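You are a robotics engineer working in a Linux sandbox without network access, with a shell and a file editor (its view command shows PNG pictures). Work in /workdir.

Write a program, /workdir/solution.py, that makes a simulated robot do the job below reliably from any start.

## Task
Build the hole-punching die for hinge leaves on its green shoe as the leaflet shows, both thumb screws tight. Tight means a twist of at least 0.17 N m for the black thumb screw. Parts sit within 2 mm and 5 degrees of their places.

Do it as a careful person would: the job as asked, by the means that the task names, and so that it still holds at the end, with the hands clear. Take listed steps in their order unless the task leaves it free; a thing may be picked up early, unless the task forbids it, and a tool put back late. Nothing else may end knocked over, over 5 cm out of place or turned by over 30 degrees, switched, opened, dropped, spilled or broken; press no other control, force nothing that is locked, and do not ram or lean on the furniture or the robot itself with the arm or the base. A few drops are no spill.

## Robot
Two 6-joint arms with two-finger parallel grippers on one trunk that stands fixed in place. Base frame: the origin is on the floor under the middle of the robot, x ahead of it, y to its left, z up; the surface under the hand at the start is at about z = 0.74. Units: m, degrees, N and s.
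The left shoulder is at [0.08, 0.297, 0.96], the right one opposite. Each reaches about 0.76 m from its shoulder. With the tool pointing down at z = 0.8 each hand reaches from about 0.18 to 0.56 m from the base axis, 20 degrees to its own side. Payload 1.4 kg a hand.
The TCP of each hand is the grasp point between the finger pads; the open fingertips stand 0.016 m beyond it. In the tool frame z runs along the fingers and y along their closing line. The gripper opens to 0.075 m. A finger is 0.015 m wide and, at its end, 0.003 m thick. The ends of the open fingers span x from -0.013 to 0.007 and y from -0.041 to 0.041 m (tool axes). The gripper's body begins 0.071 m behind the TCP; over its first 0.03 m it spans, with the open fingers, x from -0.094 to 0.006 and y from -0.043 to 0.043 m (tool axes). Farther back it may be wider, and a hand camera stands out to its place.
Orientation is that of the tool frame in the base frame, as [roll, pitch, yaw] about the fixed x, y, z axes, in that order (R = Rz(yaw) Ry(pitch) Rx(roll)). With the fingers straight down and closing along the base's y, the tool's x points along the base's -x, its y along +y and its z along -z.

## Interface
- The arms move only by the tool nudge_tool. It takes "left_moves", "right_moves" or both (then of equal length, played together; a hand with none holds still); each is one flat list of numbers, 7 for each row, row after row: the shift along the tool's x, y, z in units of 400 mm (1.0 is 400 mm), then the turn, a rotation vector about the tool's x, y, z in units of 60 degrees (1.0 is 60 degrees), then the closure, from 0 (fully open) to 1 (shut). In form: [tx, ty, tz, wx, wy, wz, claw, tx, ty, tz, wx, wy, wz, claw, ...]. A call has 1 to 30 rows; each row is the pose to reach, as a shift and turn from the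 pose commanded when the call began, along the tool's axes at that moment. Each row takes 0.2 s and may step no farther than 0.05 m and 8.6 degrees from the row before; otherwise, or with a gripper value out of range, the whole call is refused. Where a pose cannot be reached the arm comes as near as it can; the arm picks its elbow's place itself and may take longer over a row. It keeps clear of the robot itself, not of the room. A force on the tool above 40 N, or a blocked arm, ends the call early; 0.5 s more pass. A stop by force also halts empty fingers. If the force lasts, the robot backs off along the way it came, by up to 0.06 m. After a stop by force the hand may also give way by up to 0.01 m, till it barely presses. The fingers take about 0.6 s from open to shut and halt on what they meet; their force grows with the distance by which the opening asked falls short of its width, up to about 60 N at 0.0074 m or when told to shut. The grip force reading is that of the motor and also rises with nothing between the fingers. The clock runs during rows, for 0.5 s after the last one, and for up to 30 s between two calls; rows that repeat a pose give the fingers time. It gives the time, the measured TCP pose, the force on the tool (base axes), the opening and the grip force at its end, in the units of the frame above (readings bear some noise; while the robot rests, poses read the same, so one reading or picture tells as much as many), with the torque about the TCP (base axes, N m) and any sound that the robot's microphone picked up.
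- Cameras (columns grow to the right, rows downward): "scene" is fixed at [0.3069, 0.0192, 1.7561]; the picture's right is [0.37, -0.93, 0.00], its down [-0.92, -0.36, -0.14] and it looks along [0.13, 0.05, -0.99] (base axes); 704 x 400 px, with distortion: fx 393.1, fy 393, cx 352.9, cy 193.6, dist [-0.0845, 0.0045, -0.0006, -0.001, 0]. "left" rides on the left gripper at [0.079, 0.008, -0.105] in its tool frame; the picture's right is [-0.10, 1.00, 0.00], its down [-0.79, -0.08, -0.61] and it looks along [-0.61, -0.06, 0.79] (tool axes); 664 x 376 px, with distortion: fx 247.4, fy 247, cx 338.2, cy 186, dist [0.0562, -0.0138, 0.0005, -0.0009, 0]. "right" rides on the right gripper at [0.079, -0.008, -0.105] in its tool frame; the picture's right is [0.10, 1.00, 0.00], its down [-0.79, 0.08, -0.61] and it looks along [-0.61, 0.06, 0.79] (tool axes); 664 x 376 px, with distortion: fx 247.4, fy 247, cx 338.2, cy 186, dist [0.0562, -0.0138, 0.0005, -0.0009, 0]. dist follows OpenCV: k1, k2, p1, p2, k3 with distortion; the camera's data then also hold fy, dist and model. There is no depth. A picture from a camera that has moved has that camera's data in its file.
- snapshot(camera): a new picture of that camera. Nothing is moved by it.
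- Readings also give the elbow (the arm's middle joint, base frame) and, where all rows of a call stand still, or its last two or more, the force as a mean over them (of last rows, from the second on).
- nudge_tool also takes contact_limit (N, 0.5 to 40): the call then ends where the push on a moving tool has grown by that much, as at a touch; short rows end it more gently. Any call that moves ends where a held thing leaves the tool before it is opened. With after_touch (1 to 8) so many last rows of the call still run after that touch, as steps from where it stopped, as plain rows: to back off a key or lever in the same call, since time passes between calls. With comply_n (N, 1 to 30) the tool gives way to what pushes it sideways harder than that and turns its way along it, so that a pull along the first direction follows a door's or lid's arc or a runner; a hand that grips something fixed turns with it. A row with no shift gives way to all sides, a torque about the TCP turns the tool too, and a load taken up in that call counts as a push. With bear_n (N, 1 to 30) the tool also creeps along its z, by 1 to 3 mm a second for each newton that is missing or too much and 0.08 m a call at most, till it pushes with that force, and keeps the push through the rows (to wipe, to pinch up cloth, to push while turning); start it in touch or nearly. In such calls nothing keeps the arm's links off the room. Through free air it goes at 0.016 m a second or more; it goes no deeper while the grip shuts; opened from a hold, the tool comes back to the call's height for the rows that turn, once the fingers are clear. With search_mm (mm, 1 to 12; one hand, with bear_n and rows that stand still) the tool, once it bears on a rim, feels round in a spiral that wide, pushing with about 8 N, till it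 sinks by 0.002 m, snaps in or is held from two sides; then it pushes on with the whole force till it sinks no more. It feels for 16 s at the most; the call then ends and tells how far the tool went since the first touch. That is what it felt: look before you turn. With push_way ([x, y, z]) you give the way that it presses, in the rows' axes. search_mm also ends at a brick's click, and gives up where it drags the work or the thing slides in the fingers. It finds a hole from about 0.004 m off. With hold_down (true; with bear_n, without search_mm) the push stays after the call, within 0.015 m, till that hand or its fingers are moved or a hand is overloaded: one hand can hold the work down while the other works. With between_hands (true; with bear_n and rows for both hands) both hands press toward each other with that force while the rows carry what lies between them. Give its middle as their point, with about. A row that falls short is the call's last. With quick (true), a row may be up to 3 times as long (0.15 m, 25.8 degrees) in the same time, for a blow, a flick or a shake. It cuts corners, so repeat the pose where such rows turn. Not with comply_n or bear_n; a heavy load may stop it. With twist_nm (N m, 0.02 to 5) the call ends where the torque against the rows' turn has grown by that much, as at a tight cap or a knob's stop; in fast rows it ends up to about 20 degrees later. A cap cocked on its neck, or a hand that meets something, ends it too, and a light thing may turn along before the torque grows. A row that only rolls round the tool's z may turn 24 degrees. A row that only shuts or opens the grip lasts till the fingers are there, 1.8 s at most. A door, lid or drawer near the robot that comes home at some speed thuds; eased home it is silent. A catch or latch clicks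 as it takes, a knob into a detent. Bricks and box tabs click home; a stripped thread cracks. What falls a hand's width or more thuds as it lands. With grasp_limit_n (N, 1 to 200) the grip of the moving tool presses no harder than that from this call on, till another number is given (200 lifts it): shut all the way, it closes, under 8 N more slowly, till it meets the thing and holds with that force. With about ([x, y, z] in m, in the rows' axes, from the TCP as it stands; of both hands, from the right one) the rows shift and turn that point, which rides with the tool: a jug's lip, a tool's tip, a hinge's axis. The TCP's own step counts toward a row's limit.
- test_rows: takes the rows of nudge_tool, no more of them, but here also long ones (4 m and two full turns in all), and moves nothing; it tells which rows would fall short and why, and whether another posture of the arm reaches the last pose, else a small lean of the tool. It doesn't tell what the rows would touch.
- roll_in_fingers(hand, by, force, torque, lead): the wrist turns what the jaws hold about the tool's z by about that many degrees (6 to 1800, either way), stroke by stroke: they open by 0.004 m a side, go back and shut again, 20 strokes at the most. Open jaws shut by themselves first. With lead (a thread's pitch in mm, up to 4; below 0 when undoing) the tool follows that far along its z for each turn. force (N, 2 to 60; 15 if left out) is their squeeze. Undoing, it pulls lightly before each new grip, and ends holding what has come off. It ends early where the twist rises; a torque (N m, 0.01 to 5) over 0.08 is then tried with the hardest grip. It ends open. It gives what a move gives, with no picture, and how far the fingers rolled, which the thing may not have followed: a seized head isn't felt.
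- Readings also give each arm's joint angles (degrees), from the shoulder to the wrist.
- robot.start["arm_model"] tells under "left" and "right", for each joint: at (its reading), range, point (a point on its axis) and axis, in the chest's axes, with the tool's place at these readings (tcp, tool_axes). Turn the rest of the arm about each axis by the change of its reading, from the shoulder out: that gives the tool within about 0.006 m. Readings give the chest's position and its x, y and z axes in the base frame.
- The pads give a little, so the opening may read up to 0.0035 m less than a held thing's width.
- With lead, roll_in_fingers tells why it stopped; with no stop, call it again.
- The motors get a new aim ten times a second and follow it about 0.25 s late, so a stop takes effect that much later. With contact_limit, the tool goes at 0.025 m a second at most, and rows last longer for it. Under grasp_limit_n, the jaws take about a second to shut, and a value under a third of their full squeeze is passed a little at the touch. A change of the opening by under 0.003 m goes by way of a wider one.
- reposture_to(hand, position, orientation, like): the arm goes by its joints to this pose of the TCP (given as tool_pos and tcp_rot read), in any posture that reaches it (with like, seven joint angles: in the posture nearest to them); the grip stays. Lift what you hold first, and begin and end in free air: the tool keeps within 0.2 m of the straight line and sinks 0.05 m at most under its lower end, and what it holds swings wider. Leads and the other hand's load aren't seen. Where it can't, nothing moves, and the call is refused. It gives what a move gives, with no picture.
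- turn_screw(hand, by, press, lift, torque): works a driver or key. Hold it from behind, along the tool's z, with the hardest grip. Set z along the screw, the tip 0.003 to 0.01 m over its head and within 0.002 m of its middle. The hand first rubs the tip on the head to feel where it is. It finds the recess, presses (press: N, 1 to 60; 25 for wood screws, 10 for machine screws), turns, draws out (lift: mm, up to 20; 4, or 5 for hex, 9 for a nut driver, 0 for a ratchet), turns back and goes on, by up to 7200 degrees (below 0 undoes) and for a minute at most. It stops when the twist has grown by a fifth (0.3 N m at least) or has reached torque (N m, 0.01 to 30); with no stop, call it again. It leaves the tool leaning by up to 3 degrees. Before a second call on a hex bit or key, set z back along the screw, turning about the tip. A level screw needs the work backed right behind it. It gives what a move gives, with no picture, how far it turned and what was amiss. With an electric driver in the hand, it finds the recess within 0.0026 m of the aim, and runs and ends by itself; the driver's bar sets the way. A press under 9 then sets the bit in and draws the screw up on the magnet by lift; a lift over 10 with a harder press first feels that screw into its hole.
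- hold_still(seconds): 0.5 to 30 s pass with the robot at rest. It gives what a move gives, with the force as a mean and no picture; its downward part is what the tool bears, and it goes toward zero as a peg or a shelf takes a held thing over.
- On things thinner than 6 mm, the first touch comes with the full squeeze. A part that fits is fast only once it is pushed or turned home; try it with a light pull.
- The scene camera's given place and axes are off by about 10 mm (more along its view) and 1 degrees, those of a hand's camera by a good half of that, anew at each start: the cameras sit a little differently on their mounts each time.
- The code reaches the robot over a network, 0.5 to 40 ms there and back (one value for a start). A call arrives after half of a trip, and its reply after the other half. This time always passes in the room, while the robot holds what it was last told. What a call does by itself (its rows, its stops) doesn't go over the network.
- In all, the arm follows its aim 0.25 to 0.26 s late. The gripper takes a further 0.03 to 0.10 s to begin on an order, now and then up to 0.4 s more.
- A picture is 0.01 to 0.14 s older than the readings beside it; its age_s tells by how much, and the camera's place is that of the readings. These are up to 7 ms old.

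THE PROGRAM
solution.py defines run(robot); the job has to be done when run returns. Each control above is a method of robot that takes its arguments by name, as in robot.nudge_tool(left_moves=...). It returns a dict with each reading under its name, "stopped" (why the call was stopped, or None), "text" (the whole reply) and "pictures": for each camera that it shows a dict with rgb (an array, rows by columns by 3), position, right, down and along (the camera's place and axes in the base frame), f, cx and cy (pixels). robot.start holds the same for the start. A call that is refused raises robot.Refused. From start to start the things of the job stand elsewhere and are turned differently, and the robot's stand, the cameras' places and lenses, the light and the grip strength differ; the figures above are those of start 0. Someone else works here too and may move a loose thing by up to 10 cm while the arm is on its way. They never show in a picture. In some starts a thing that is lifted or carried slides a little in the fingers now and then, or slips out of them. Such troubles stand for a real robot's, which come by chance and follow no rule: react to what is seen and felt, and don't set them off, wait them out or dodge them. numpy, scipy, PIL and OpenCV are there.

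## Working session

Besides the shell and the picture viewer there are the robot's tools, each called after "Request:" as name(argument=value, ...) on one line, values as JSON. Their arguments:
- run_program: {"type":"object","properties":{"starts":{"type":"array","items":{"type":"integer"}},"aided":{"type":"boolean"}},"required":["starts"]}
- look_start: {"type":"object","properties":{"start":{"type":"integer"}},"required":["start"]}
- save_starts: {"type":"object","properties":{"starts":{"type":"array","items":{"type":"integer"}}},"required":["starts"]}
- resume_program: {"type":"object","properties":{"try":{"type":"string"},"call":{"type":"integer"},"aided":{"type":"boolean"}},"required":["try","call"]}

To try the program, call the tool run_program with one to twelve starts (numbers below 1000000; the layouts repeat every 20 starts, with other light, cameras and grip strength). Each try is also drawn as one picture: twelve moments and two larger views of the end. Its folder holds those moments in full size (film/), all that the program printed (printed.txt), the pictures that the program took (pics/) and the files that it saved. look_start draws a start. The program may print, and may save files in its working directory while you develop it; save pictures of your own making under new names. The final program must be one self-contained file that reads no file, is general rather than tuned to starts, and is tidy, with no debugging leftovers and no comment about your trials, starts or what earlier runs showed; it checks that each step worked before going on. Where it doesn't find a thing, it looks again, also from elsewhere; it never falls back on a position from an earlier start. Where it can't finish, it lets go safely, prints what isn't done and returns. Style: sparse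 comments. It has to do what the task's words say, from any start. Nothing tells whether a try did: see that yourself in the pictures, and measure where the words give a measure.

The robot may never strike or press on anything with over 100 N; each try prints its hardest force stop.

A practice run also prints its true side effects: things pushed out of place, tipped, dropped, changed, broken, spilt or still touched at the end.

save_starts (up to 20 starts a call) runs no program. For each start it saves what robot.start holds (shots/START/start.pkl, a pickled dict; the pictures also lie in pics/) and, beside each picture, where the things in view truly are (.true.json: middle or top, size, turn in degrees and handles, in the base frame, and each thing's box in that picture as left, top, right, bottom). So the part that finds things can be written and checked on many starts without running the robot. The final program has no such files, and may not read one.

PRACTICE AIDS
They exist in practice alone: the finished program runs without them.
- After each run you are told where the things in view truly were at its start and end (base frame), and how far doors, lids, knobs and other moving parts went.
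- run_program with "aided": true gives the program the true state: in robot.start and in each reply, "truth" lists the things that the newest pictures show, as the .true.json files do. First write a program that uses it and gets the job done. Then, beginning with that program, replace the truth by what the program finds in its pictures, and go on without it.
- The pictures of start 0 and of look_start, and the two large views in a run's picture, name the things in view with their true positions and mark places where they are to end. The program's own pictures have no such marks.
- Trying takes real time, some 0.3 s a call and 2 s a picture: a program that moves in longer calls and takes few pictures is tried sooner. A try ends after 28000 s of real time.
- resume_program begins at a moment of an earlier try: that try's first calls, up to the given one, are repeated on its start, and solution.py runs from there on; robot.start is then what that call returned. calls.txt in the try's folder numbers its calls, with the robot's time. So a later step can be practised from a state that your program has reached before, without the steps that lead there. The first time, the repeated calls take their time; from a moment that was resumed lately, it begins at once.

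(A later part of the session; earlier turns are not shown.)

```bash
cd /workdir; ls; wc -l src/* lib/*; cat src/a_geo.py
```

```text
lib
pics
resume.txt
runs
shots
solution.py
src
start0
w
    357 src/a_geo.py
    309 src/b_see.py
    290 src/c_arm.py
    230 src/d_find.py
    241 src/e_plan.py
      0 lib/__pycache__
      7 lib/build.py
     27 lib/data.py
    101 lib/dbg.py
     36 lib/dev.py
     52 lib/ex.py
     34 lib/kin.py
     13 lib/plot.py
     51 lib/vis.py
   1748 total
"""Builds the hole-punching die: dowels, die plate, bushes, pillars, springs, punch plate, punches, top plate, screws.

One Kalman filter holds the errors of both arms and the poses of all things. It is fed by fitting the things'
edges to the pictures of the hand cameras. Lengths are in m, joint angles in degrees.
"""
import cv2
import numpy as np
from scipy.spatial import ConvexHull
from scipy.spatial.transform import Rotation

MM = 1e-3
DEG = np.pi / 180
EYE = np.eye(3)
UP = EYE[2]
TABLE = 0.74
norm = np.linalg.norm


# ---------------------------------------------------------------- geometry

def skew(v):
    return np.array([[0, -v[2], v[1]], [v[2], 0, -v[0]], [-v[1], v[0], 0]])


def cross(a, b):
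    return np.stack([a[..., 1] * b[..., 2] - a[..., 2] * b[..., 1], a[..., 2] * b[..., 0] - a[..., 0] * b[..., 2],
                     a[..., 0] * b[..., 1] - a[..., 1] * b[..., 0]], -1)


def unit(v):
    return v / (norm(v, axis=-1, keepdims=True) + 1e-12)


def rot(v):
    return cv2.Rodrigues(np.asarray(v, float))[0]


def apply(R, v):
    return (R @ np.asarray(v)[..., None])[..., 0]


def rotvec(R):
    return Rotation.from_matrix(R).as_rotvec()


def turned(axis, degrees):
    """Turns about the x, y or z axis (0, 1, 2) by one angle or by a stack of them."""
    a = np.asarray(degrees)[..., None, None] * DEG
    K = skew(EYE[axis])
    return EYE + np.sin(a) * K + (1 - np.cos(a)) * (K @ K)


def yawed(degrees):
    return turned(2, degrees)


def bearing(v):
    return np.arctan2(v[..., 1], v[..., 0]) / DEG


def lean(v):
    """The angle between a direction and straight up."""
    return np.arccos(np.clip(v[..., 2], -1, 1)) / DEG


def wrap(angle, period=360):
    return (angle + period / 2) % period - period / 2


def swing(a, b):
    """The shortest rotation vector that turns direction a into b."""
    axis = cross(a, b)
    return unit(axis) * np.arctan2(norm(axis), a @ b)


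def lever(r):
    """Carries a twist (shift, turn) over to the point that lies r farther on."""
    A = np.eye(6)
    A[:3, 3:] = -skew(r)
    return A


def twice(R):
    return np.kron(np.eye(2), R)


def tool_axes(heading, tilt):
    """Fingers down, then swung by tilt toward heading; they close on a level line."""
    return yawed(heading) @ turned(1, -tilt) @ np.diag([-1., 1, -1])


# ---------------------------------------------------------------- kinematics

JOINT_LOW = np.array([-148, -88, 24, -88, 2, -118.])
JOINT_HIGH = np.array([173, 118, 175, 88, 178, 118.])
LINK_MASS = np.array([1.47, .98, .47, .4, .7])


def forward(side, q):
    """Tool pose, and a point and the direction of each joint axis. side is 1 for left, -1 for right."""
    points = np.array([[.06, 0, .96], [.08, 0, .96], [.08, 0, 1.224], [.02, 0, 1.469], [.02, 0, 1.543],
                       [.02, 0, 1.543], [.064, -.1663 * side, 1.543]]) + [0, .3 * side, 0]
    axes = np.array([[0, 0, -side], [0, 1, 0], [0, 1, 0], [0, 1, 0], [-side, 0, 0], [0, 1, 0.]])
    R, p = EYE, np.zeros(3)
    for i in range(6):
        r = rot(axes[i] * q[i] * DEG)
        points[i], axes[i], p, R = R @ points[i] + p, R @ axes[i], p + R @ (points[i] - r @ points[i]), R @ r
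    return R @ points[6] + p, R @ np.array([[1, 0, 0], [0, 0, -side], [0, side, 0]]), points[:6], axes


def inverse(side, p, R):
    """Joint angles for a tool pose, or for a stack of poses; nan where it is out of reach."""
    x, z = R[..., 0], R[..., 2]
    wrist = p - .044 * x - .1663 * z - [.06, .3 * side, .96]
    a = np.arctan2(wrist[..., 1], wrist[..., 0])
    out = np.stack([np.cos(a), np.sin(a), 0 * a], -1)
    pitch = np.arctan2((z * out).sum(-1), z[..., 2]) % (2 * np.pi)
    r = (wrist * out).sum(-1) - .02 - .074 * np.sin(pitch)
    h = wrist[..., 2] - .074 * np.cos(pitch)
    upper, fore = .264, np.hypot(.06, .245)
    c = (r * r + h * h - upper ** 2 - fore ** 2) / (2 * upper * fore)
    bend = np.where(abs(c) <= 1, np.arccos(np.clip(c, -1, 1)), np.nan)
    q2 = np.arctan2(r, h) - np.arctan2(fore * np.sin(bend), upper + fore * np.cos(bend))
    q3 = bend + np.arctan2(.06, .245)
    q5 = np.arccos(np.clip(-side * cross(out, z)[..., 2], -1, 1))
    x0 = np.cos(pitch)[..., None] * out - np.sin(pitch)[..., None] * UP
    q6 = np.arctan2((cross(x0, x) * z).sum(-1), (x0 * x).sum(-1))
    return np.stack([-side * a, q2, q3, pitch - q2 - q3, q5, -side * q6], -1) / DEG


def joint_room(q):
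    """Degrees left to the nearest joint limit."""
    return np.nan_to_num(np.minimum(q - JOINT_LOW, JOINT_HIGH - q).min(-1), nan=-99)


def jacobian(p, points, axes):
    """Twist of the tool at p for one degree of each joint."""
    return np.vstack([cross(axes, p - points).T, axes.T]) * DEG


def gravity_torque(R, points, axes):
    centres = np.vstack([(points[1:4] + points[2:5]) / 2, points[4] + np.outer([.02, .08], R[:, 2])])
    moments = cross(centres[None] - points[:, None], np.outer(LINK_MASS, -9.8 * UP)[None])
    return np.triu((moments * axes[:, None]).sum(-1), -1).sum(1)


# ---------------------------------------------------------------- shapes

def segment(a, b, step):
    a, b = np.array(a, float), np.array(b, float)
    n = max(1, round(norm(b - a) / step))
    return np.c_[a + np.outer((np.arange(n) + .5) / n, b - a), np.tile((b - a) / n, (n, 1))]


def circle(x, y, z, r, n):
    a = (np.arange(n) + .5) * 2 * np.pi / n
    c, s = r * np.cos(a), r * np.sin(a)
    return np.c_[x + c, y + s, z + 0 * a, -s * 2 * np.pi / n, c * 2 * np.pi / n, 0 * a]


def rectangle(hx, hy, z, step, y=0):
    c = [(hx, y - hy, z), (hx, y + hy, z), (-hx, y + hy, z), (-hx, y - hy, z)]
    return np.vstack([segment(c[i - 1], c[i], step) for i in range(4)])


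def corners(xs, ys, zs):
    return np.array([[x, y, z] for x in xs for y in ys for z in zs], float)


class Solid:
    """A convex piece, from its corners in mm."""

    def __init__(self, points):
        self.points = np.array(points, float) * MM
        planes = np.unique(ConvexHull(self.points).equations.round(5), axis=0)
        self.normals, self.offsets = planes[:, :3], planes[:, 3]
        self.centre = self.points.mean(0)
        self.radius = norm(self.points - self.centre, axis=1).max()

    def distance(self, X):
        return (X @ self.normals.T + self.offsets).max(-1)

    def hides(self, eye, X, margin):
        rays = X - eye
        hidden = norm(cross(unit(rays), self.centre - eye), axis=1) < self.radius + 2 * abs(margin)
        if hidden.any():
            slope = rays[hidden] @ self.normals.T + 1e-12
            t = (margin - self.offsets - self.normals @ eye) / slope
            enter = np.where(slope < 0, t, 0).max(1).clip(0)
            hidden[hidden] = enter < np.where(slope > 0, t, 1).min(1).clip(None, 1)
        return hidden


def block(hx, hy, z0, z1, y=0):
    return Solid(corners((-hx, hx), (y - hy, y + hy), (z0, z1)))


class Shape:
    """Solids, and edges given as rows of a point and a step along the edge, in mm."""
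    round = False

    def __init__(self, solids, edges, holes=(), mass=0.):
        self.solids, self.mass = solids, mass
        rims = [circle(x, y, z, r, int(8 + 2 * r)) for x, y, z, r in holes]
        self.lines = np.vstack(list(edges) + rims) * MM
        self.is_hole = np.arange(len(self.lines)) >= sum(map(len, edges))
        self.points = points = np.vstack([s.points for s in solids])
        self.height = points[:, 2].max()
        self.centre = (points.min(0) + points.max(0)) / 2
        self.reach = norm(points - self.centre, axis=1).max()

    def edges(self, eye):
        return self.lines, self.is_hole

    def sketch(self, eyes):
        """A few edges for each of many eyes, which of them show, and the turn about z that they need."""
        thin = len(self.lines) // 60 + 1
        lines, solid = self.lines[::thin] * np.repeat([1, thin], 3), self.solids[0]
        on_face = abs(lines[:, :3] @ solid.normals.T + solid.offsets) < 1e-5
        facing = eyes @ solid.normals.T + solid.offsets > 0
        return lines[None].astype(np.float32), (facing @ on_face.T) | ~on_face.any(1), np.zeros(len(eyes))

    def lowest(self, R):
        return (self.points @ R[..., 2, :, None]).min((-1, -2))


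class Plate(Shape):
    def __init__(self, width, length, height, holes, mass):
        hx, hy = width / 2, length / 2
        edges = [rectangle(hx, hy, height, 4), rectangle(hx, hy, 0, 6)]
        edges += [segment(c, c + UP * height, 4) for c in corners((-hx, hx), (-hy, hy), (0,))]
        rims = [(0, y, height, r) for at, r in holes for y in {at, -at}]
        super().__init__([block(hx, hy, 0, height)], edges, rims, mass)
        self.width, self.length = width * MM, length * MM


class Turned(Shape):
    """A part that is round about its z, from pieces (r0, z0, r1, z1) and the heights of its crisp rims."""
    round = True

    def __init__(self, pieces, crisp, mass, bore=0):
        profile = np.array([(0, pieces[0][1])] + [p for piece in pieces for p in (piece[:2], piece[2:])] + [(0, pieces[-1][3])])
        profile = profile[np.r_[True, norm(np.diff(profile, axis=0), axis=1) > 0]]
        faces = unit(np.diff(profile, axis=0))[:, ::-1] * [1, -1]
        rims, sides = [], []
        for (r, z), before, after in zip(profile[1:-1], faces[:-1], faces[1:]):
            if before[0] * after[1] - before[1] * after[0] > 0:
                rims.append(circle(0, 0, z, r, int(8 + 2.5 * r)))
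                sides += [np.r_[before, after, z in crisp]] * len(rims[-1])
        groups = np.split(np.array(pieces), [i + 1 for i in range(len(pieces) - 1) if pieces[i + 1][0] > pieces[i][2]])
        solids = [Solid(np.vstack([circle(0, 0, z, r, 12)[:, :3] for r, z in group.reshape(-1, 2)])) for group in groups]
        super().__init__(solids, rims, [(0, 0, pieces[-1][3], bore)] if bore else (), mass)
        self.sides = np.array(sides + [(0, 1, 0, 1, 1)] * (len(self.lines) - len(sides)))
        self.flanks = np.vstack([segment((r0, 0, z0), (r1, 0, z1), 1.8) for r0, z0, r1, z1 in pieces]) * MM
        self.pieces = np.array(pieces) * MM
        self.radius = self.pieces[:, ::2].max()
        self.shaft = self.pieces[self.pieces[:, 1] < .015, ::2].max()
        self.even = self.shaft == self.radius
        self.lying = max(range(60, 91), key=lambda a: self.lowest(turned(1, a)) - (turned(1, a) @ self.centre)[2])
        self.sketches = np.array([self.outline_from(level) for level in np.arange(-82.5, 90, 15)], np.float32)

    def outline_from(self, elevation, count=28):
        eye = self.centre + .25 * np.array([np.cos(elevation * DEG), 0, np.sin(elevation * DEG)])
        lines = self.edges(eye)[0]
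        lines = lines[~np.any([solid.hides(eye, lines[:, :3], -.2 * MM) for solid in self.solids], 0)]
        length = norm(cross(lines[:, 3:], unit(eye - self.centre)), axis=1)
        chosen = np.searchsorted(length.cumsum(), (np.arange(count) + .5) * length.sum() / count)
        return np.c_[lines[chosen, :3], lines[chosen, 3:] * (length.sum() / count / length[chosen])[:, None]]

    def sketch(self, eyes):
        level = (np.arcsin(unit(eyes - self.centre)[:, 2]) / DEG + 90) // 15
        return self.sketches[level.astype(int)], True, np.arctan2(eyes[:, 1], eyes[:, 0])

    def edges(self, eye):
        sight = eye - self.lines[:, :3]
        sight = np.c_[(sight[:, :2] * unit(self.lines[:, :2])).sum(1), sight[:, 2]]
        first, second = ((sight * self.sides[:, k:k + 2]).sum(1) > 0 for k in (0, 2))
        shown = (first != second) | first & (self.sides[:, 4] > 0)
        lines = [self.lines[shown]]
        r, _, z, dr, _, dz = self.flanks.T
        opening = np.arccos(np.clip((r + dr / dz * (eye[2] - z)) / norm(eye[:2]), -1, 1))
        for sign in (1, -1):
            a = np.arctan2(eye[1], eye[0]) + sign * opening
            c, s = np.cos(a), np.sin(a)
            lines.append(np.c_[r * c, r * s, z, dr * c, dr * s, dz][abs(np.sin(opening)) > .3])
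        lines = np.vstack(lines)
        return lines, np.r_[self.is_hole[shown], np.zeros(len(lines) - shown.sum(), bool)]


SHOE_TOP = 0.762
RACK_HOLES = [(0, -25, 4.6), (0, 25, 4.6), (0, 75, 4.6), (-52, -5, 4.6), (-52, 60, 4.6),
              (50, -80, 5), (50, -35, 5), (50, 15, 7), (50, 75, 7)]
SHAPES = {
    'shoe': Shape([block(40, 98, -22, 0), block(50, 125, -22, -17)]
                  + [Solid(block(7, 7, -17, -11).points / MM + c) for c in corners((-37, 37), (-112, 112), (0,))],
                  [rectangle(40, 98, 0, 6), rectangle(50, 125, -17, 8), rectangle(40, 98, -17, 10)],
                  [(0, y, 0, r) for at, r in ((0, 2.65), (26, 2.65), (46, 3.9), (72, 5.95)) for y in {at, -at}]),
    'rack': Shape([block(76, 104, -22, 0)], [rectangle(76, 104, 0, 8)], [(x, y, 0, r) for x, y, r in RACK_HOLES[:5]]),
    'tray': Shape([block(117.5, 100, -18, -12), block(103, 5, -12, 0, 35), block(103, 5, -12, 0, -35)],
                  [rectangle(117.5, 100, -12, 10), rectangle(103, 5, 0, 10, 35), rectangle(103, 5, 0, 10, -35)]),
    'leaflet': Shape([Solid(np.vstack([corners((0, 280), (-212, 212), (0,)), corners((140,), (-212, 212), (263,))]))],
                     [segment((0, -212, 0), (0, 212, 0), 10)] + [segment((0, y, 0), (94, y, 176.6), 10) for y in (-212, 212)]),
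    'dowel': Turned([(2.4, 0, 4, 1.6), (4, 1.6, 4, 34.4), (4, 34.4, 2.4, 36)], [], .014),
    'pillar': Turned([(4.3, 0, 6, 1.7), (6, 1.7, 6, 90.3), (6, 90.3, 4.3, 92)], [], .08),
    'bush': Turned([(6.3, 0, 7, .7), (7, .7, 7, 19)], [19], .02, 3),
    'spring': Turned([(10, .4, 11.3, 2.4), (11.3, 2.4, 11.3, 43.4), (11.3, 43.4, 10, 45.4)], [], .04),
    'punch': Turned([(2.5, 0, 2.5, 6), (2.5, 6, 4, 9.5), (4, 9.5, 4, 33), (6, 33, 6, 40.4), (6, 40.4, 5.4, 41)], [41], .018),
    'screw': Turned([(3, 0, 4, 1.2), (4, 1.2, 4, 20), (7, 20, 7, 29), (12.3, 29, 12.3, 38), (12.3, 38, 11.4, 39)], [20], .03),
    'die plate': Plate(40, 114, 10, ((0, 7.2), (26, 7.2), (46, 4.2)), .3),
    'punch plate': Plate(42, 174, 10, ((0, 4.2), (26, 4.2), (46, 3.5), (72, 6.3)), .2),
    'top plate': Plate(42, 174, 15, ((46, 4.3), (72, 6.3)), .3),
}

# One finger in mm, y outward from its pad.
FINGER_OUTLINE = np.array([[-54.8, 2.3, -40], [-34.1, 1.1, -15], [-7, -.1, 16], [4.5, -.1, 16], [6, .2, 16],
                           [6, 2.7, 16], [5.6, 7.8, -10.5], [5.6, 22.1, -45]])
FINGER_SECTIONS = [corners((-7, 6), (0, 2.8), (16,)), corners((-30, 6), (0, 7.8), (-10.5,)),
                   corners((-84, 6), (0, 33), (-71,))]
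FINGER_SOLIDS = {sign: [Solid(np.vstack(FINGER_SECTIONS[i:i + 2]) * [1, sign, 1]) for i in (0, 1)] for sign in (1, -1)}


class Relief:
    """The height of the things over a patch of the table."""

    def __init__(self, bodies, centre=(.5, 0), half=(.45, .7), cell=3 * MM):
        self.cell, self.corner = cell, np.array(centre[:2]) - half
        self.size = (2 * np.array(half) / cell).astype(int)
        self.maps = {0: np.full(self.size, TABLE, np.float32)}
        for body in bodies:
            p, R, _ = body.pose()
            for solid in body.shape.solids:
                self.add(solid, p, R)

    def cells(self, X):
        return ((X[..., :2] - self.corner) / self.cell + .5).astype(np.int32).clip(0, self.size - 1)

    def add(self, solid, p, R):
        cells = self.cells(solid.points @ R.T + p)
        (i0, j0), (i1, j1) = cells.min(0), cells.max(0) + 1
        x, y = np.ogrid[i0:i1, j0:j1]
        top, bottom = np.inf, -np.inf
        for n, d in zip(solid.normals @ R.T, solid.offsets):
            room = -d - n[0] * (x * self.cell + self.corner[0] - p[0]) - n[1] * (y * self.cell + self.corner[1] - p[1])
            if n[2] > -1e-6:
                top = np.minimum(top, room / max(n[2], 1e-6))
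            else:
                bottom = np.maximum(bottom, room / n[2])
        patch = self.maps[0][i0:i1, j0:j1]
        patch[:] = np.where(top >= bottom, np.maximum(patch, top + p[2]), patch)

    def height(self, X, margin=0):
        """The greatest height within margin of each point."""
        k = round(margin / self.cell)
        if k not in self.maps:
            self.maps[k] = cv2.dilate(self.maps[0], cv2.getStructuringElement(cv2.MORPH_ELLIPSE, (2 * k + 1,) * 2))
        cells = self.cells(X)
        return self.maps[k][cells[..., 0], cells[..., 1]]wc: lib/__pycache__: Is a directory
```

```bash
cd /workdir; cat src/b_see.py
```

```text
# ---------------------------------------------------------------- pictures

class View:
    """A picture of a hand camera, with the state of its arm."""

    def __init__(self, picture, arm):
        self.rgb, self.arm, self.state = picture['rgb'], arm, arm.state
        self.focal = np.array([picture['f'], picture['fy']])
        self.centre = np.array([picture['cx'], picture['cy']])
        self.dist = np.array(picture['dist'], float)
        self.size = np.array(self.rgb.shape[1::-1])
        self.cache = {}
        self.locate()

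    def locate(self):
        self.p, self.R, self.A = self.arm.camera(self.state)
        self.fingers = self.arm.solids(self.state, False)
        p, R, _ = self.arm.tool(self.state)
        self.gripper_row = self.project(p + R @ [.008, 0, -.062])[1]

    def project(self, X):
        return self.pixel((X - self.p) @ self.R)

    def pixel(self, C):
        z = np.maximum(C[..., 2], 1e-3)
        x, y = C[..., 0] / z, C[..., 1] / z
        r = np.minimum(x * x + y * y, 3)
        k1, k2, p1, p2, k3 = self.dist.tolist()
        (fx, fy), (cx, cy) = self.focal.tolist(), self.centre.tolist()
        return np.stack([(x * k + 2 * p1 * x * y + p2 * (r + 2 * x * x)) * fx + cx,
                         (y * k + p1 * (r + 2 * y * y) + 2 * p2 * x * y) * fy + cy], -1)

    def rays(self, uv):
        K = np.array([[self.focal[0], 0, self.centre[0]], [0, self.focal[1], self.centre[1]], [0, 0, 1]])
        xy = cv2.undistortPoints(np.array(uv, float).reshape(-1, 1, 2), K, self.dist).reshape(-1, 2)
        return np.c_[xy, np.ones(len(xy))] @ self.R.T

    def on_plane(self, uv, z):
        rays = self.rays(uv)
        return self.p + rays * ((z - self.p[2]) / np.minimum(rays[:, 2], -1e-3))[:, None]

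    def inside(self, uv):
        u, v = uv[..., 0], uv[..., 1]
        behind_gripper = (v > self.gripper_row) & (abs(u - self.centre[0]) < 270)
        return (u > 4) & (v > 4) & (u < self.size[0] - 5) & (v < self.size[1] - 5) & ~behind_gripper

    @property
    def image(self):
        """Brightness and two colour differences, on a scale on which shade and light count alike."""
        if 'image' not in self.cache:
            log = cv2.LUT(self.rgb, (np.log(np.arange(256) + 24.) * 100).astype(np.float32))
            self.cache['image'] = cv2.transform(log, np.array([[.3, .4, .3], [.9, -.9, 0], [.4, .4, -.8]]))
        return self.cache['image']

    def edge_field(self, blur):
        """The direction of the edges (as a doubled angle), with their strength levelled."""
        if blur not in self.cache:
            smooth = cv2.GaussianBlur(self.image, (0, 0), .8)
            gx, gy = (cv2.Sobel(smooth, -1, *d, scale=1 / 8) for d in ((1, 0), (0, 1)))
            xx, yy, xy = (cv2.transform(a * b, np.ones((1, 3))) for a, b in ((gx, gx), (gy, gy), (gx, gy)))
            level = np.sqrt(xx + yy + 1e-6) * (np.sqrt(xx + yy) + 5)
            self.cache[blur] = cv2.GaussianBlur(cv2.merge([(xx - yy) / level, 2 * xy / level]), (0, 0), blur)
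        return self.cache[blur]

    def agreement(self, uv, normal, blur):
        """How well the picture bears out edges at uv (any leading shape) with these normals."""
        field = sample(self.edge_field(blur), uv)
        nx, ny = normal[..., 0], normal[..., 1]
        return field[..., 0] * (nx * nx - ny * ny) + field[..., 1] * 2 * nx * ny

    def nearest_edge(self, uv, normal, radius, darker):
        """Offset along the normal and strength of the likeliest edge; darker tells which side must be darker."""
        k = np.arange(-2 * radius - 2, 2 * radius + 3) * .5
        line = uv[:, None] + normal[:, None] * k[:, None]
        along = (normal[:, ::-1] * [.8, -.8])[:, None]
        profile = sample(self.image, line) / 2 + (sample(self.image, line + along) + sample(self.image, line - along)) / 4
        slope, k = profile[:, 2:] - profile[:, :-2], k[2:-2]
        g = np.where(darker[:, None] * slope[..., 0] <= 0, norm(slope, axis=2), 0)
        peaks = (g[:, 1:-1] >= g[:, :-2]) & (g[:, 1:-1] > g[:, 2:])
        score = np.sqrt(g[:, 1:-1]) * peaks * np.exp(-(k / radius) ** 2)
        i, j = np.arange(len(uv)), score.argmax(1)
        a, b, c = g[i, j], g[i, j + 1], g[i, j + 2]
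        return k[j] + .25 * np.clip((a - c) / np.minimum(a - 2 * b + c, -1e-6), -1, 1), b * (score[i, j] > 0)


def sample(image, uv):
    flat = uv.astype(np.float32).reshape(-1, 2)
    rows = np.pad(flat, ((0, 256 - len(flat) % 256), (0, 0))).reshape(-1, 256, 2)
    values = cv2.remap(image, rows, None, cv2.INTER_LINEAR, borderMode=cv2.BORDER_REPLICATE)
    return values.reshape(rows.size // 2, -1)[:len(flat)].reshape(*uv.shape[:-1], values.size * 2 // rows.size)


class Outline:
    """The edges of one body that a view should show, and how they shift with a twist of the body."""

    def __init__(self, view, body, pose, lines, is_hole):
        self.view, self.body = view, body
        self.origin, R, A = pose
        self.A = A - lever(self.origin - view.p) @ view.A
        self.X, self.step = lines[:, :3] @ R.T + self.origin, lines[:, 3:] @ R.T
        self.outward = cross(self.step, R[:, 2]) * is_hole[:, None]
        self.keep(view.inside(view.project(self.X)) & ((self.X - view.p) @ view.R[:, 2] > .02))

    def keep(self, chosen):
        self.X, self.step, self.outward = self.X[chosen], self.step[chosen], self.outward[chosen]

    def prepare(self):
        view, X = self.view, self.X
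        self.uv = view.project(X)
        slope = np.stack([view.project(X + e * 1e-5) - self.uv for e in EYE], -1) / 1e-5
        along = np.einsum('nij,nj->ni', slope, self.step)
        self.weight = np.minimum(norm(along, axis=1) / 3, 1)
        self.normal = unit(along)[:, ::-1] * [-1, 1]
        self.darker = -np.sign(np.einsum('ni,nij,nj->n', self.normal, slope, self.outward))
        self.shift = np.concatenate([slope, cross((X - self.origin)[:, None], slope)], -1)
        self.J = np.einsum('ni,nij->nj', self.normal, self.shift)

    def moved(self, twist):
        return self.view.project((self.X - self.origin) @ rot(twist[3:]).T + self.origin + twist[:3])

    def match(self, twist, radius):
        """Normal equations for the twist from the edges near the moved outline; sets the share that fits."""
        offset, strength = self.view.nearest_edge(self.moved(twist), self.normal, radius, self.darker)
        trust = strength ** 2 / (strength ** 2 + 7 ** 2)
        self.fit = np.average(trust * np.exp(-(offset / .9) ** 2), weights=self.weight)
        w = self.weight * trust / (1 + (offset / (.25 * radius)) ** 2) / (.25 * radius) ** 2
        return (self.J.T * w) @ self.J, self.J.T @ (w * (offset + self.J @ twist))


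def root_of(covariance):
    values, vectors = np.linalg.eigh(covariance)
    return vectors * np.sqrt(values.clip(0))


def rough_twists(outlines, S, random):
    """Searches the uncertain directions for the twists that lay the outlines on the picture's edges."""
    view, root = outlines[0].view, root_of(S)
    shift = np.concatenate([o.shift @ root[6 * i:6 * i + 6] for i, o in enumerate(outlines)])
    uv, normal, weight = (np.concatenate([getattr(o, name) for o in outlines]) for name in ('uv', 'normal', 'weight'))
    thin = max(1, len(uv) // 220)
    shift, uv, normal, weight = shift[::thin], uv[::thin], normal[::thin], weight[::thin]
    flat = shift.reshape(-1, len(S))
    values, vectors = np.linalg.eigh(flat.T @ flat / len(uv))
    wide = values > .8 ** 2
    if not wide.any():
        return np.zeros(len(S))
    pixels, basis = np.sqrt(values[wide]), vectors[:, wide]
    modes = (flat @ basis).T.astype(np.float32)
    best = np.zeros((1, len(pixels)))
    widest = float(pixels.max())
    stages = [(np.inf, 3, int(np.clip(8 * widest ** 2, 100, 2500)))] if widest > 2.5 else []
    stages += [(6, 3, 400)] * (widest > 6) + [(3, 3, 300)] * (widest > 6) + [(2, 1.2, 250), (1, 1.2, 150)]
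    for spread, blur, count in stages:
        steps = random.normal(size=(count, len(pixels))) * np.minimum(1.2, spread / pixels)
        trials = np.vstack([best, best[random.integers(len(best), size=count)] + steps])
        at = uv + (trials.astype(np.float32) @ modes).reshape(len(trials), -1, 2)
        score = view.agreement(at, normal, blur) @ weight * thin - .5 * (trials ** 2).sum(1)
        best = trials[np.argsort(-score)[:12 if spread > 3 else 4]]
    return root @ basis @ best[0]


# ---------------------------------------------------------------- estimate

class Body:
    """A thing with its pose: in the room, or in the tool frame of the arm that holds it."""

    def __init__(self, world, kind, p, R, covariance):
        self.world, self.kind, self.shape = world, kind, SHAPES[kind]
        self.p, self.R = np.array(p, float), R
        self.holder = None
        self.seat = None
        self.slot = world.add_states(covariance)

    def pose(self):
        A = np.zeros((6, len(self.world.P)))
        if self.holder is None:
            A[:, self.slot] = np.eye(6)
            return self.p, self.R, A
        p, R, tool = self.holder.tool()
        A[:, self.slot] = twice(R)
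        return p + R @ self.p, R @ self.R, A + lever(R @ self.p) @ tool

    def point(self, x=0., y=0., z=0.):
        p, R, _ = self.pose()
        return p + R @ [x, y, z]

    def correct(self, change):
        self.p, self.R = self.p + change[self.slot][:3], rot(change[self.slot][3:]) @ self.R

    def loosen(self, shift, turn):
        """Adds uncertainty, in mm and degrees along the axes in which the pose is kept."""
        self.world.P[self.slot, self.slot] += spread_of(shift, turn)

    def pass_to(self, holder):
        p, R, A = self.pose()
        if holder is not None:
            tp, tR, tool = holder.tool()
            p, R, A = tR.T @ (p - tp), tR.T @ R, twice(tR.T) @ (A - lever(p - tp) @ tool)
        self.p, self.R, self.holder = p, R, holder
        self.world.redefine(self.slot, A)


def spread_of(shift, turn):
    return np.diag(np.r_[np.ones(3) * shift * MM, np.ones(3) * turn * DEG] ** 2)


class World:
    def __init__(self):
        self.P = np.zeros((0, 0))
        self.arms, self.bodies = [], []
        self.random = np.random.default_rng(0)

    def add_states(self, covariance):
        slot = slice(len(self.P), len(self.P) + len(covariance))
        self.P = np.pad(self.P, (0, len(covariance)))
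        self.P[slot, slot] = covariance
        return slot

    def add(self, kind, p, R, shift, turn):
        self.bodies.append(Body(self, kind, p, R, spread_of(shift, turn)))
        return self.bodies[-1]

    def all(self, kind):
        return [b for b in self.bodies if b.kind == kind]

    def redefine(self, slot, A):
        self.P[slot] = A @ self.P
        self.P[:, slot] = self.P @ A.T

    def correct(self, change):
        for thing in self.arms + self.bodies:
            thing.correct(change)

    def observe(self, A, error, sigma):
        """Takes in that A times the change of the state is error, give or take sigma."""
        PA = self.P @ A.T
        gain = PA @ np.linalg.inv(A @ PA + np.diag(np.ones(len(A)) * np.square(sigma)))
        self.correct(gain @ error)
        self.P -= gain @ PA.T
        self.P = (self.P + self.P.T) / 2

    def outlines(self, view, bodies):
        view.locate()
        poses = {b: b.pose() for b in self.bodies}
        found = []
        for body in bodies:
            p, R, _ = poses[body]
            if norm(p - view.p) < (.45 if body.shape.round else .7):
                found.append(Outline(view, body, poses[body], *body.shape.edges((view.p - p) @ R)))
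        found = [o for o in found if len(o.X) >= 8]
        if not found:
            return []
        X = np.vstack([o.X for o in found])
        owner = np.concatenate([np.full(len(o.X), id(o.body)) for o in found])
        seen = np.ones(len(X), bool)
        for body, (p, R, _) in poses.items():
            near = seen & (norm(cross(unit(X - view.p), p + R @ body.shape.centre - view.p), axis=1) < body.shape.reach + MM)
            for chosen, margin in ((near & (owner == id(body)), -.2 * MM), (near & (owner != id(body)), .6 * MM * body.shape.round - .1 * MM)):
                for solid in body.shape.solids if chosen.any() else ():
                    seen[chosen] &= ~solid.hides((view.p - p) @ R, (X[chosen] - p) @ R, margin)
        for arm in self.arms:
            for solid, p, R in arm.solids(view.state if arm is view.arm else None, arm is not view.arm):
                seen &= ~solid.hides((view.p - p) @ R, (X - p) @ R, MM)
        for o in found:
            o.keep(seen[owner == id(o.body)])
        found = [o for o in found if len(o.X) >= 8]
        for o in found:
            o.prepare()
        return [o for o in found if o.weight.sum() > 4]

    def align(self, outlines):
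        """The twists that fit the outlines to their picture, with what the filter needs to take them in."""
        A = np.vstack([o.A for o in outlines])
        PA = self.P @ A.T
        S = A @ PA
        blocks = [slice(6 * i, 6 * i + 6) for i in range(len(outlines))]
        for o, k in zip(outlines, blocks):
            S[k, k] += spread_of(.6 * norm(o.origin - o.view.p), .03)
        own = np.array([np.sqrt(np.trace(o.shift.mean(0) @ S[k, k] @ o.shift.mean(0).T)) for o, k in zip(outlines, blocks)])
        twists = rough_twists(outlines, S, self.random) if own.max() > 1.5 else np.zeros(len(S))
        for radius in (4, 3, 2, 2) if own.max() > 1.5 else (3, 2, 2):
            H, b = np.zeros_like(S), np.zeros(len(S))
            for o, k in zip(outlines, blocks):
                Hk, bk = o.match(twists[k], radius)
                if radius > 2 or o.fit > .2:
                    H[k, k], b[k] = Hk, bk
            M = np.linalg.inv(np.eye(len(S)) + H @ S)
            twists = S @ M @ b
        for o, k in zip(outlines, blocks):
            o.twist = twists[k]
        return PA @ M @ b, PA @ M @ H @ PA.T

    def fit(self, view, bodies=None):
        """Corrects the estimate by one picture. Returns, for each body in sight, the share of its edges found."""
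        for last in (False, False, True):
            outlines = self.outlines(view, self.bodies if bodies is None else bodies)
            if not outlines:
                return {}
            change, learnt = self.align(outlines)
            self.correct(change)
            if last or max(abs(o.shift @ o.twist).max() for o in outlines) < 6:
                break
        self.P -= (learnt + learnt.T) / 2
        view.locate()
        view.outlines = outlines
        return {o.body: o.fit for o in outlines}
```

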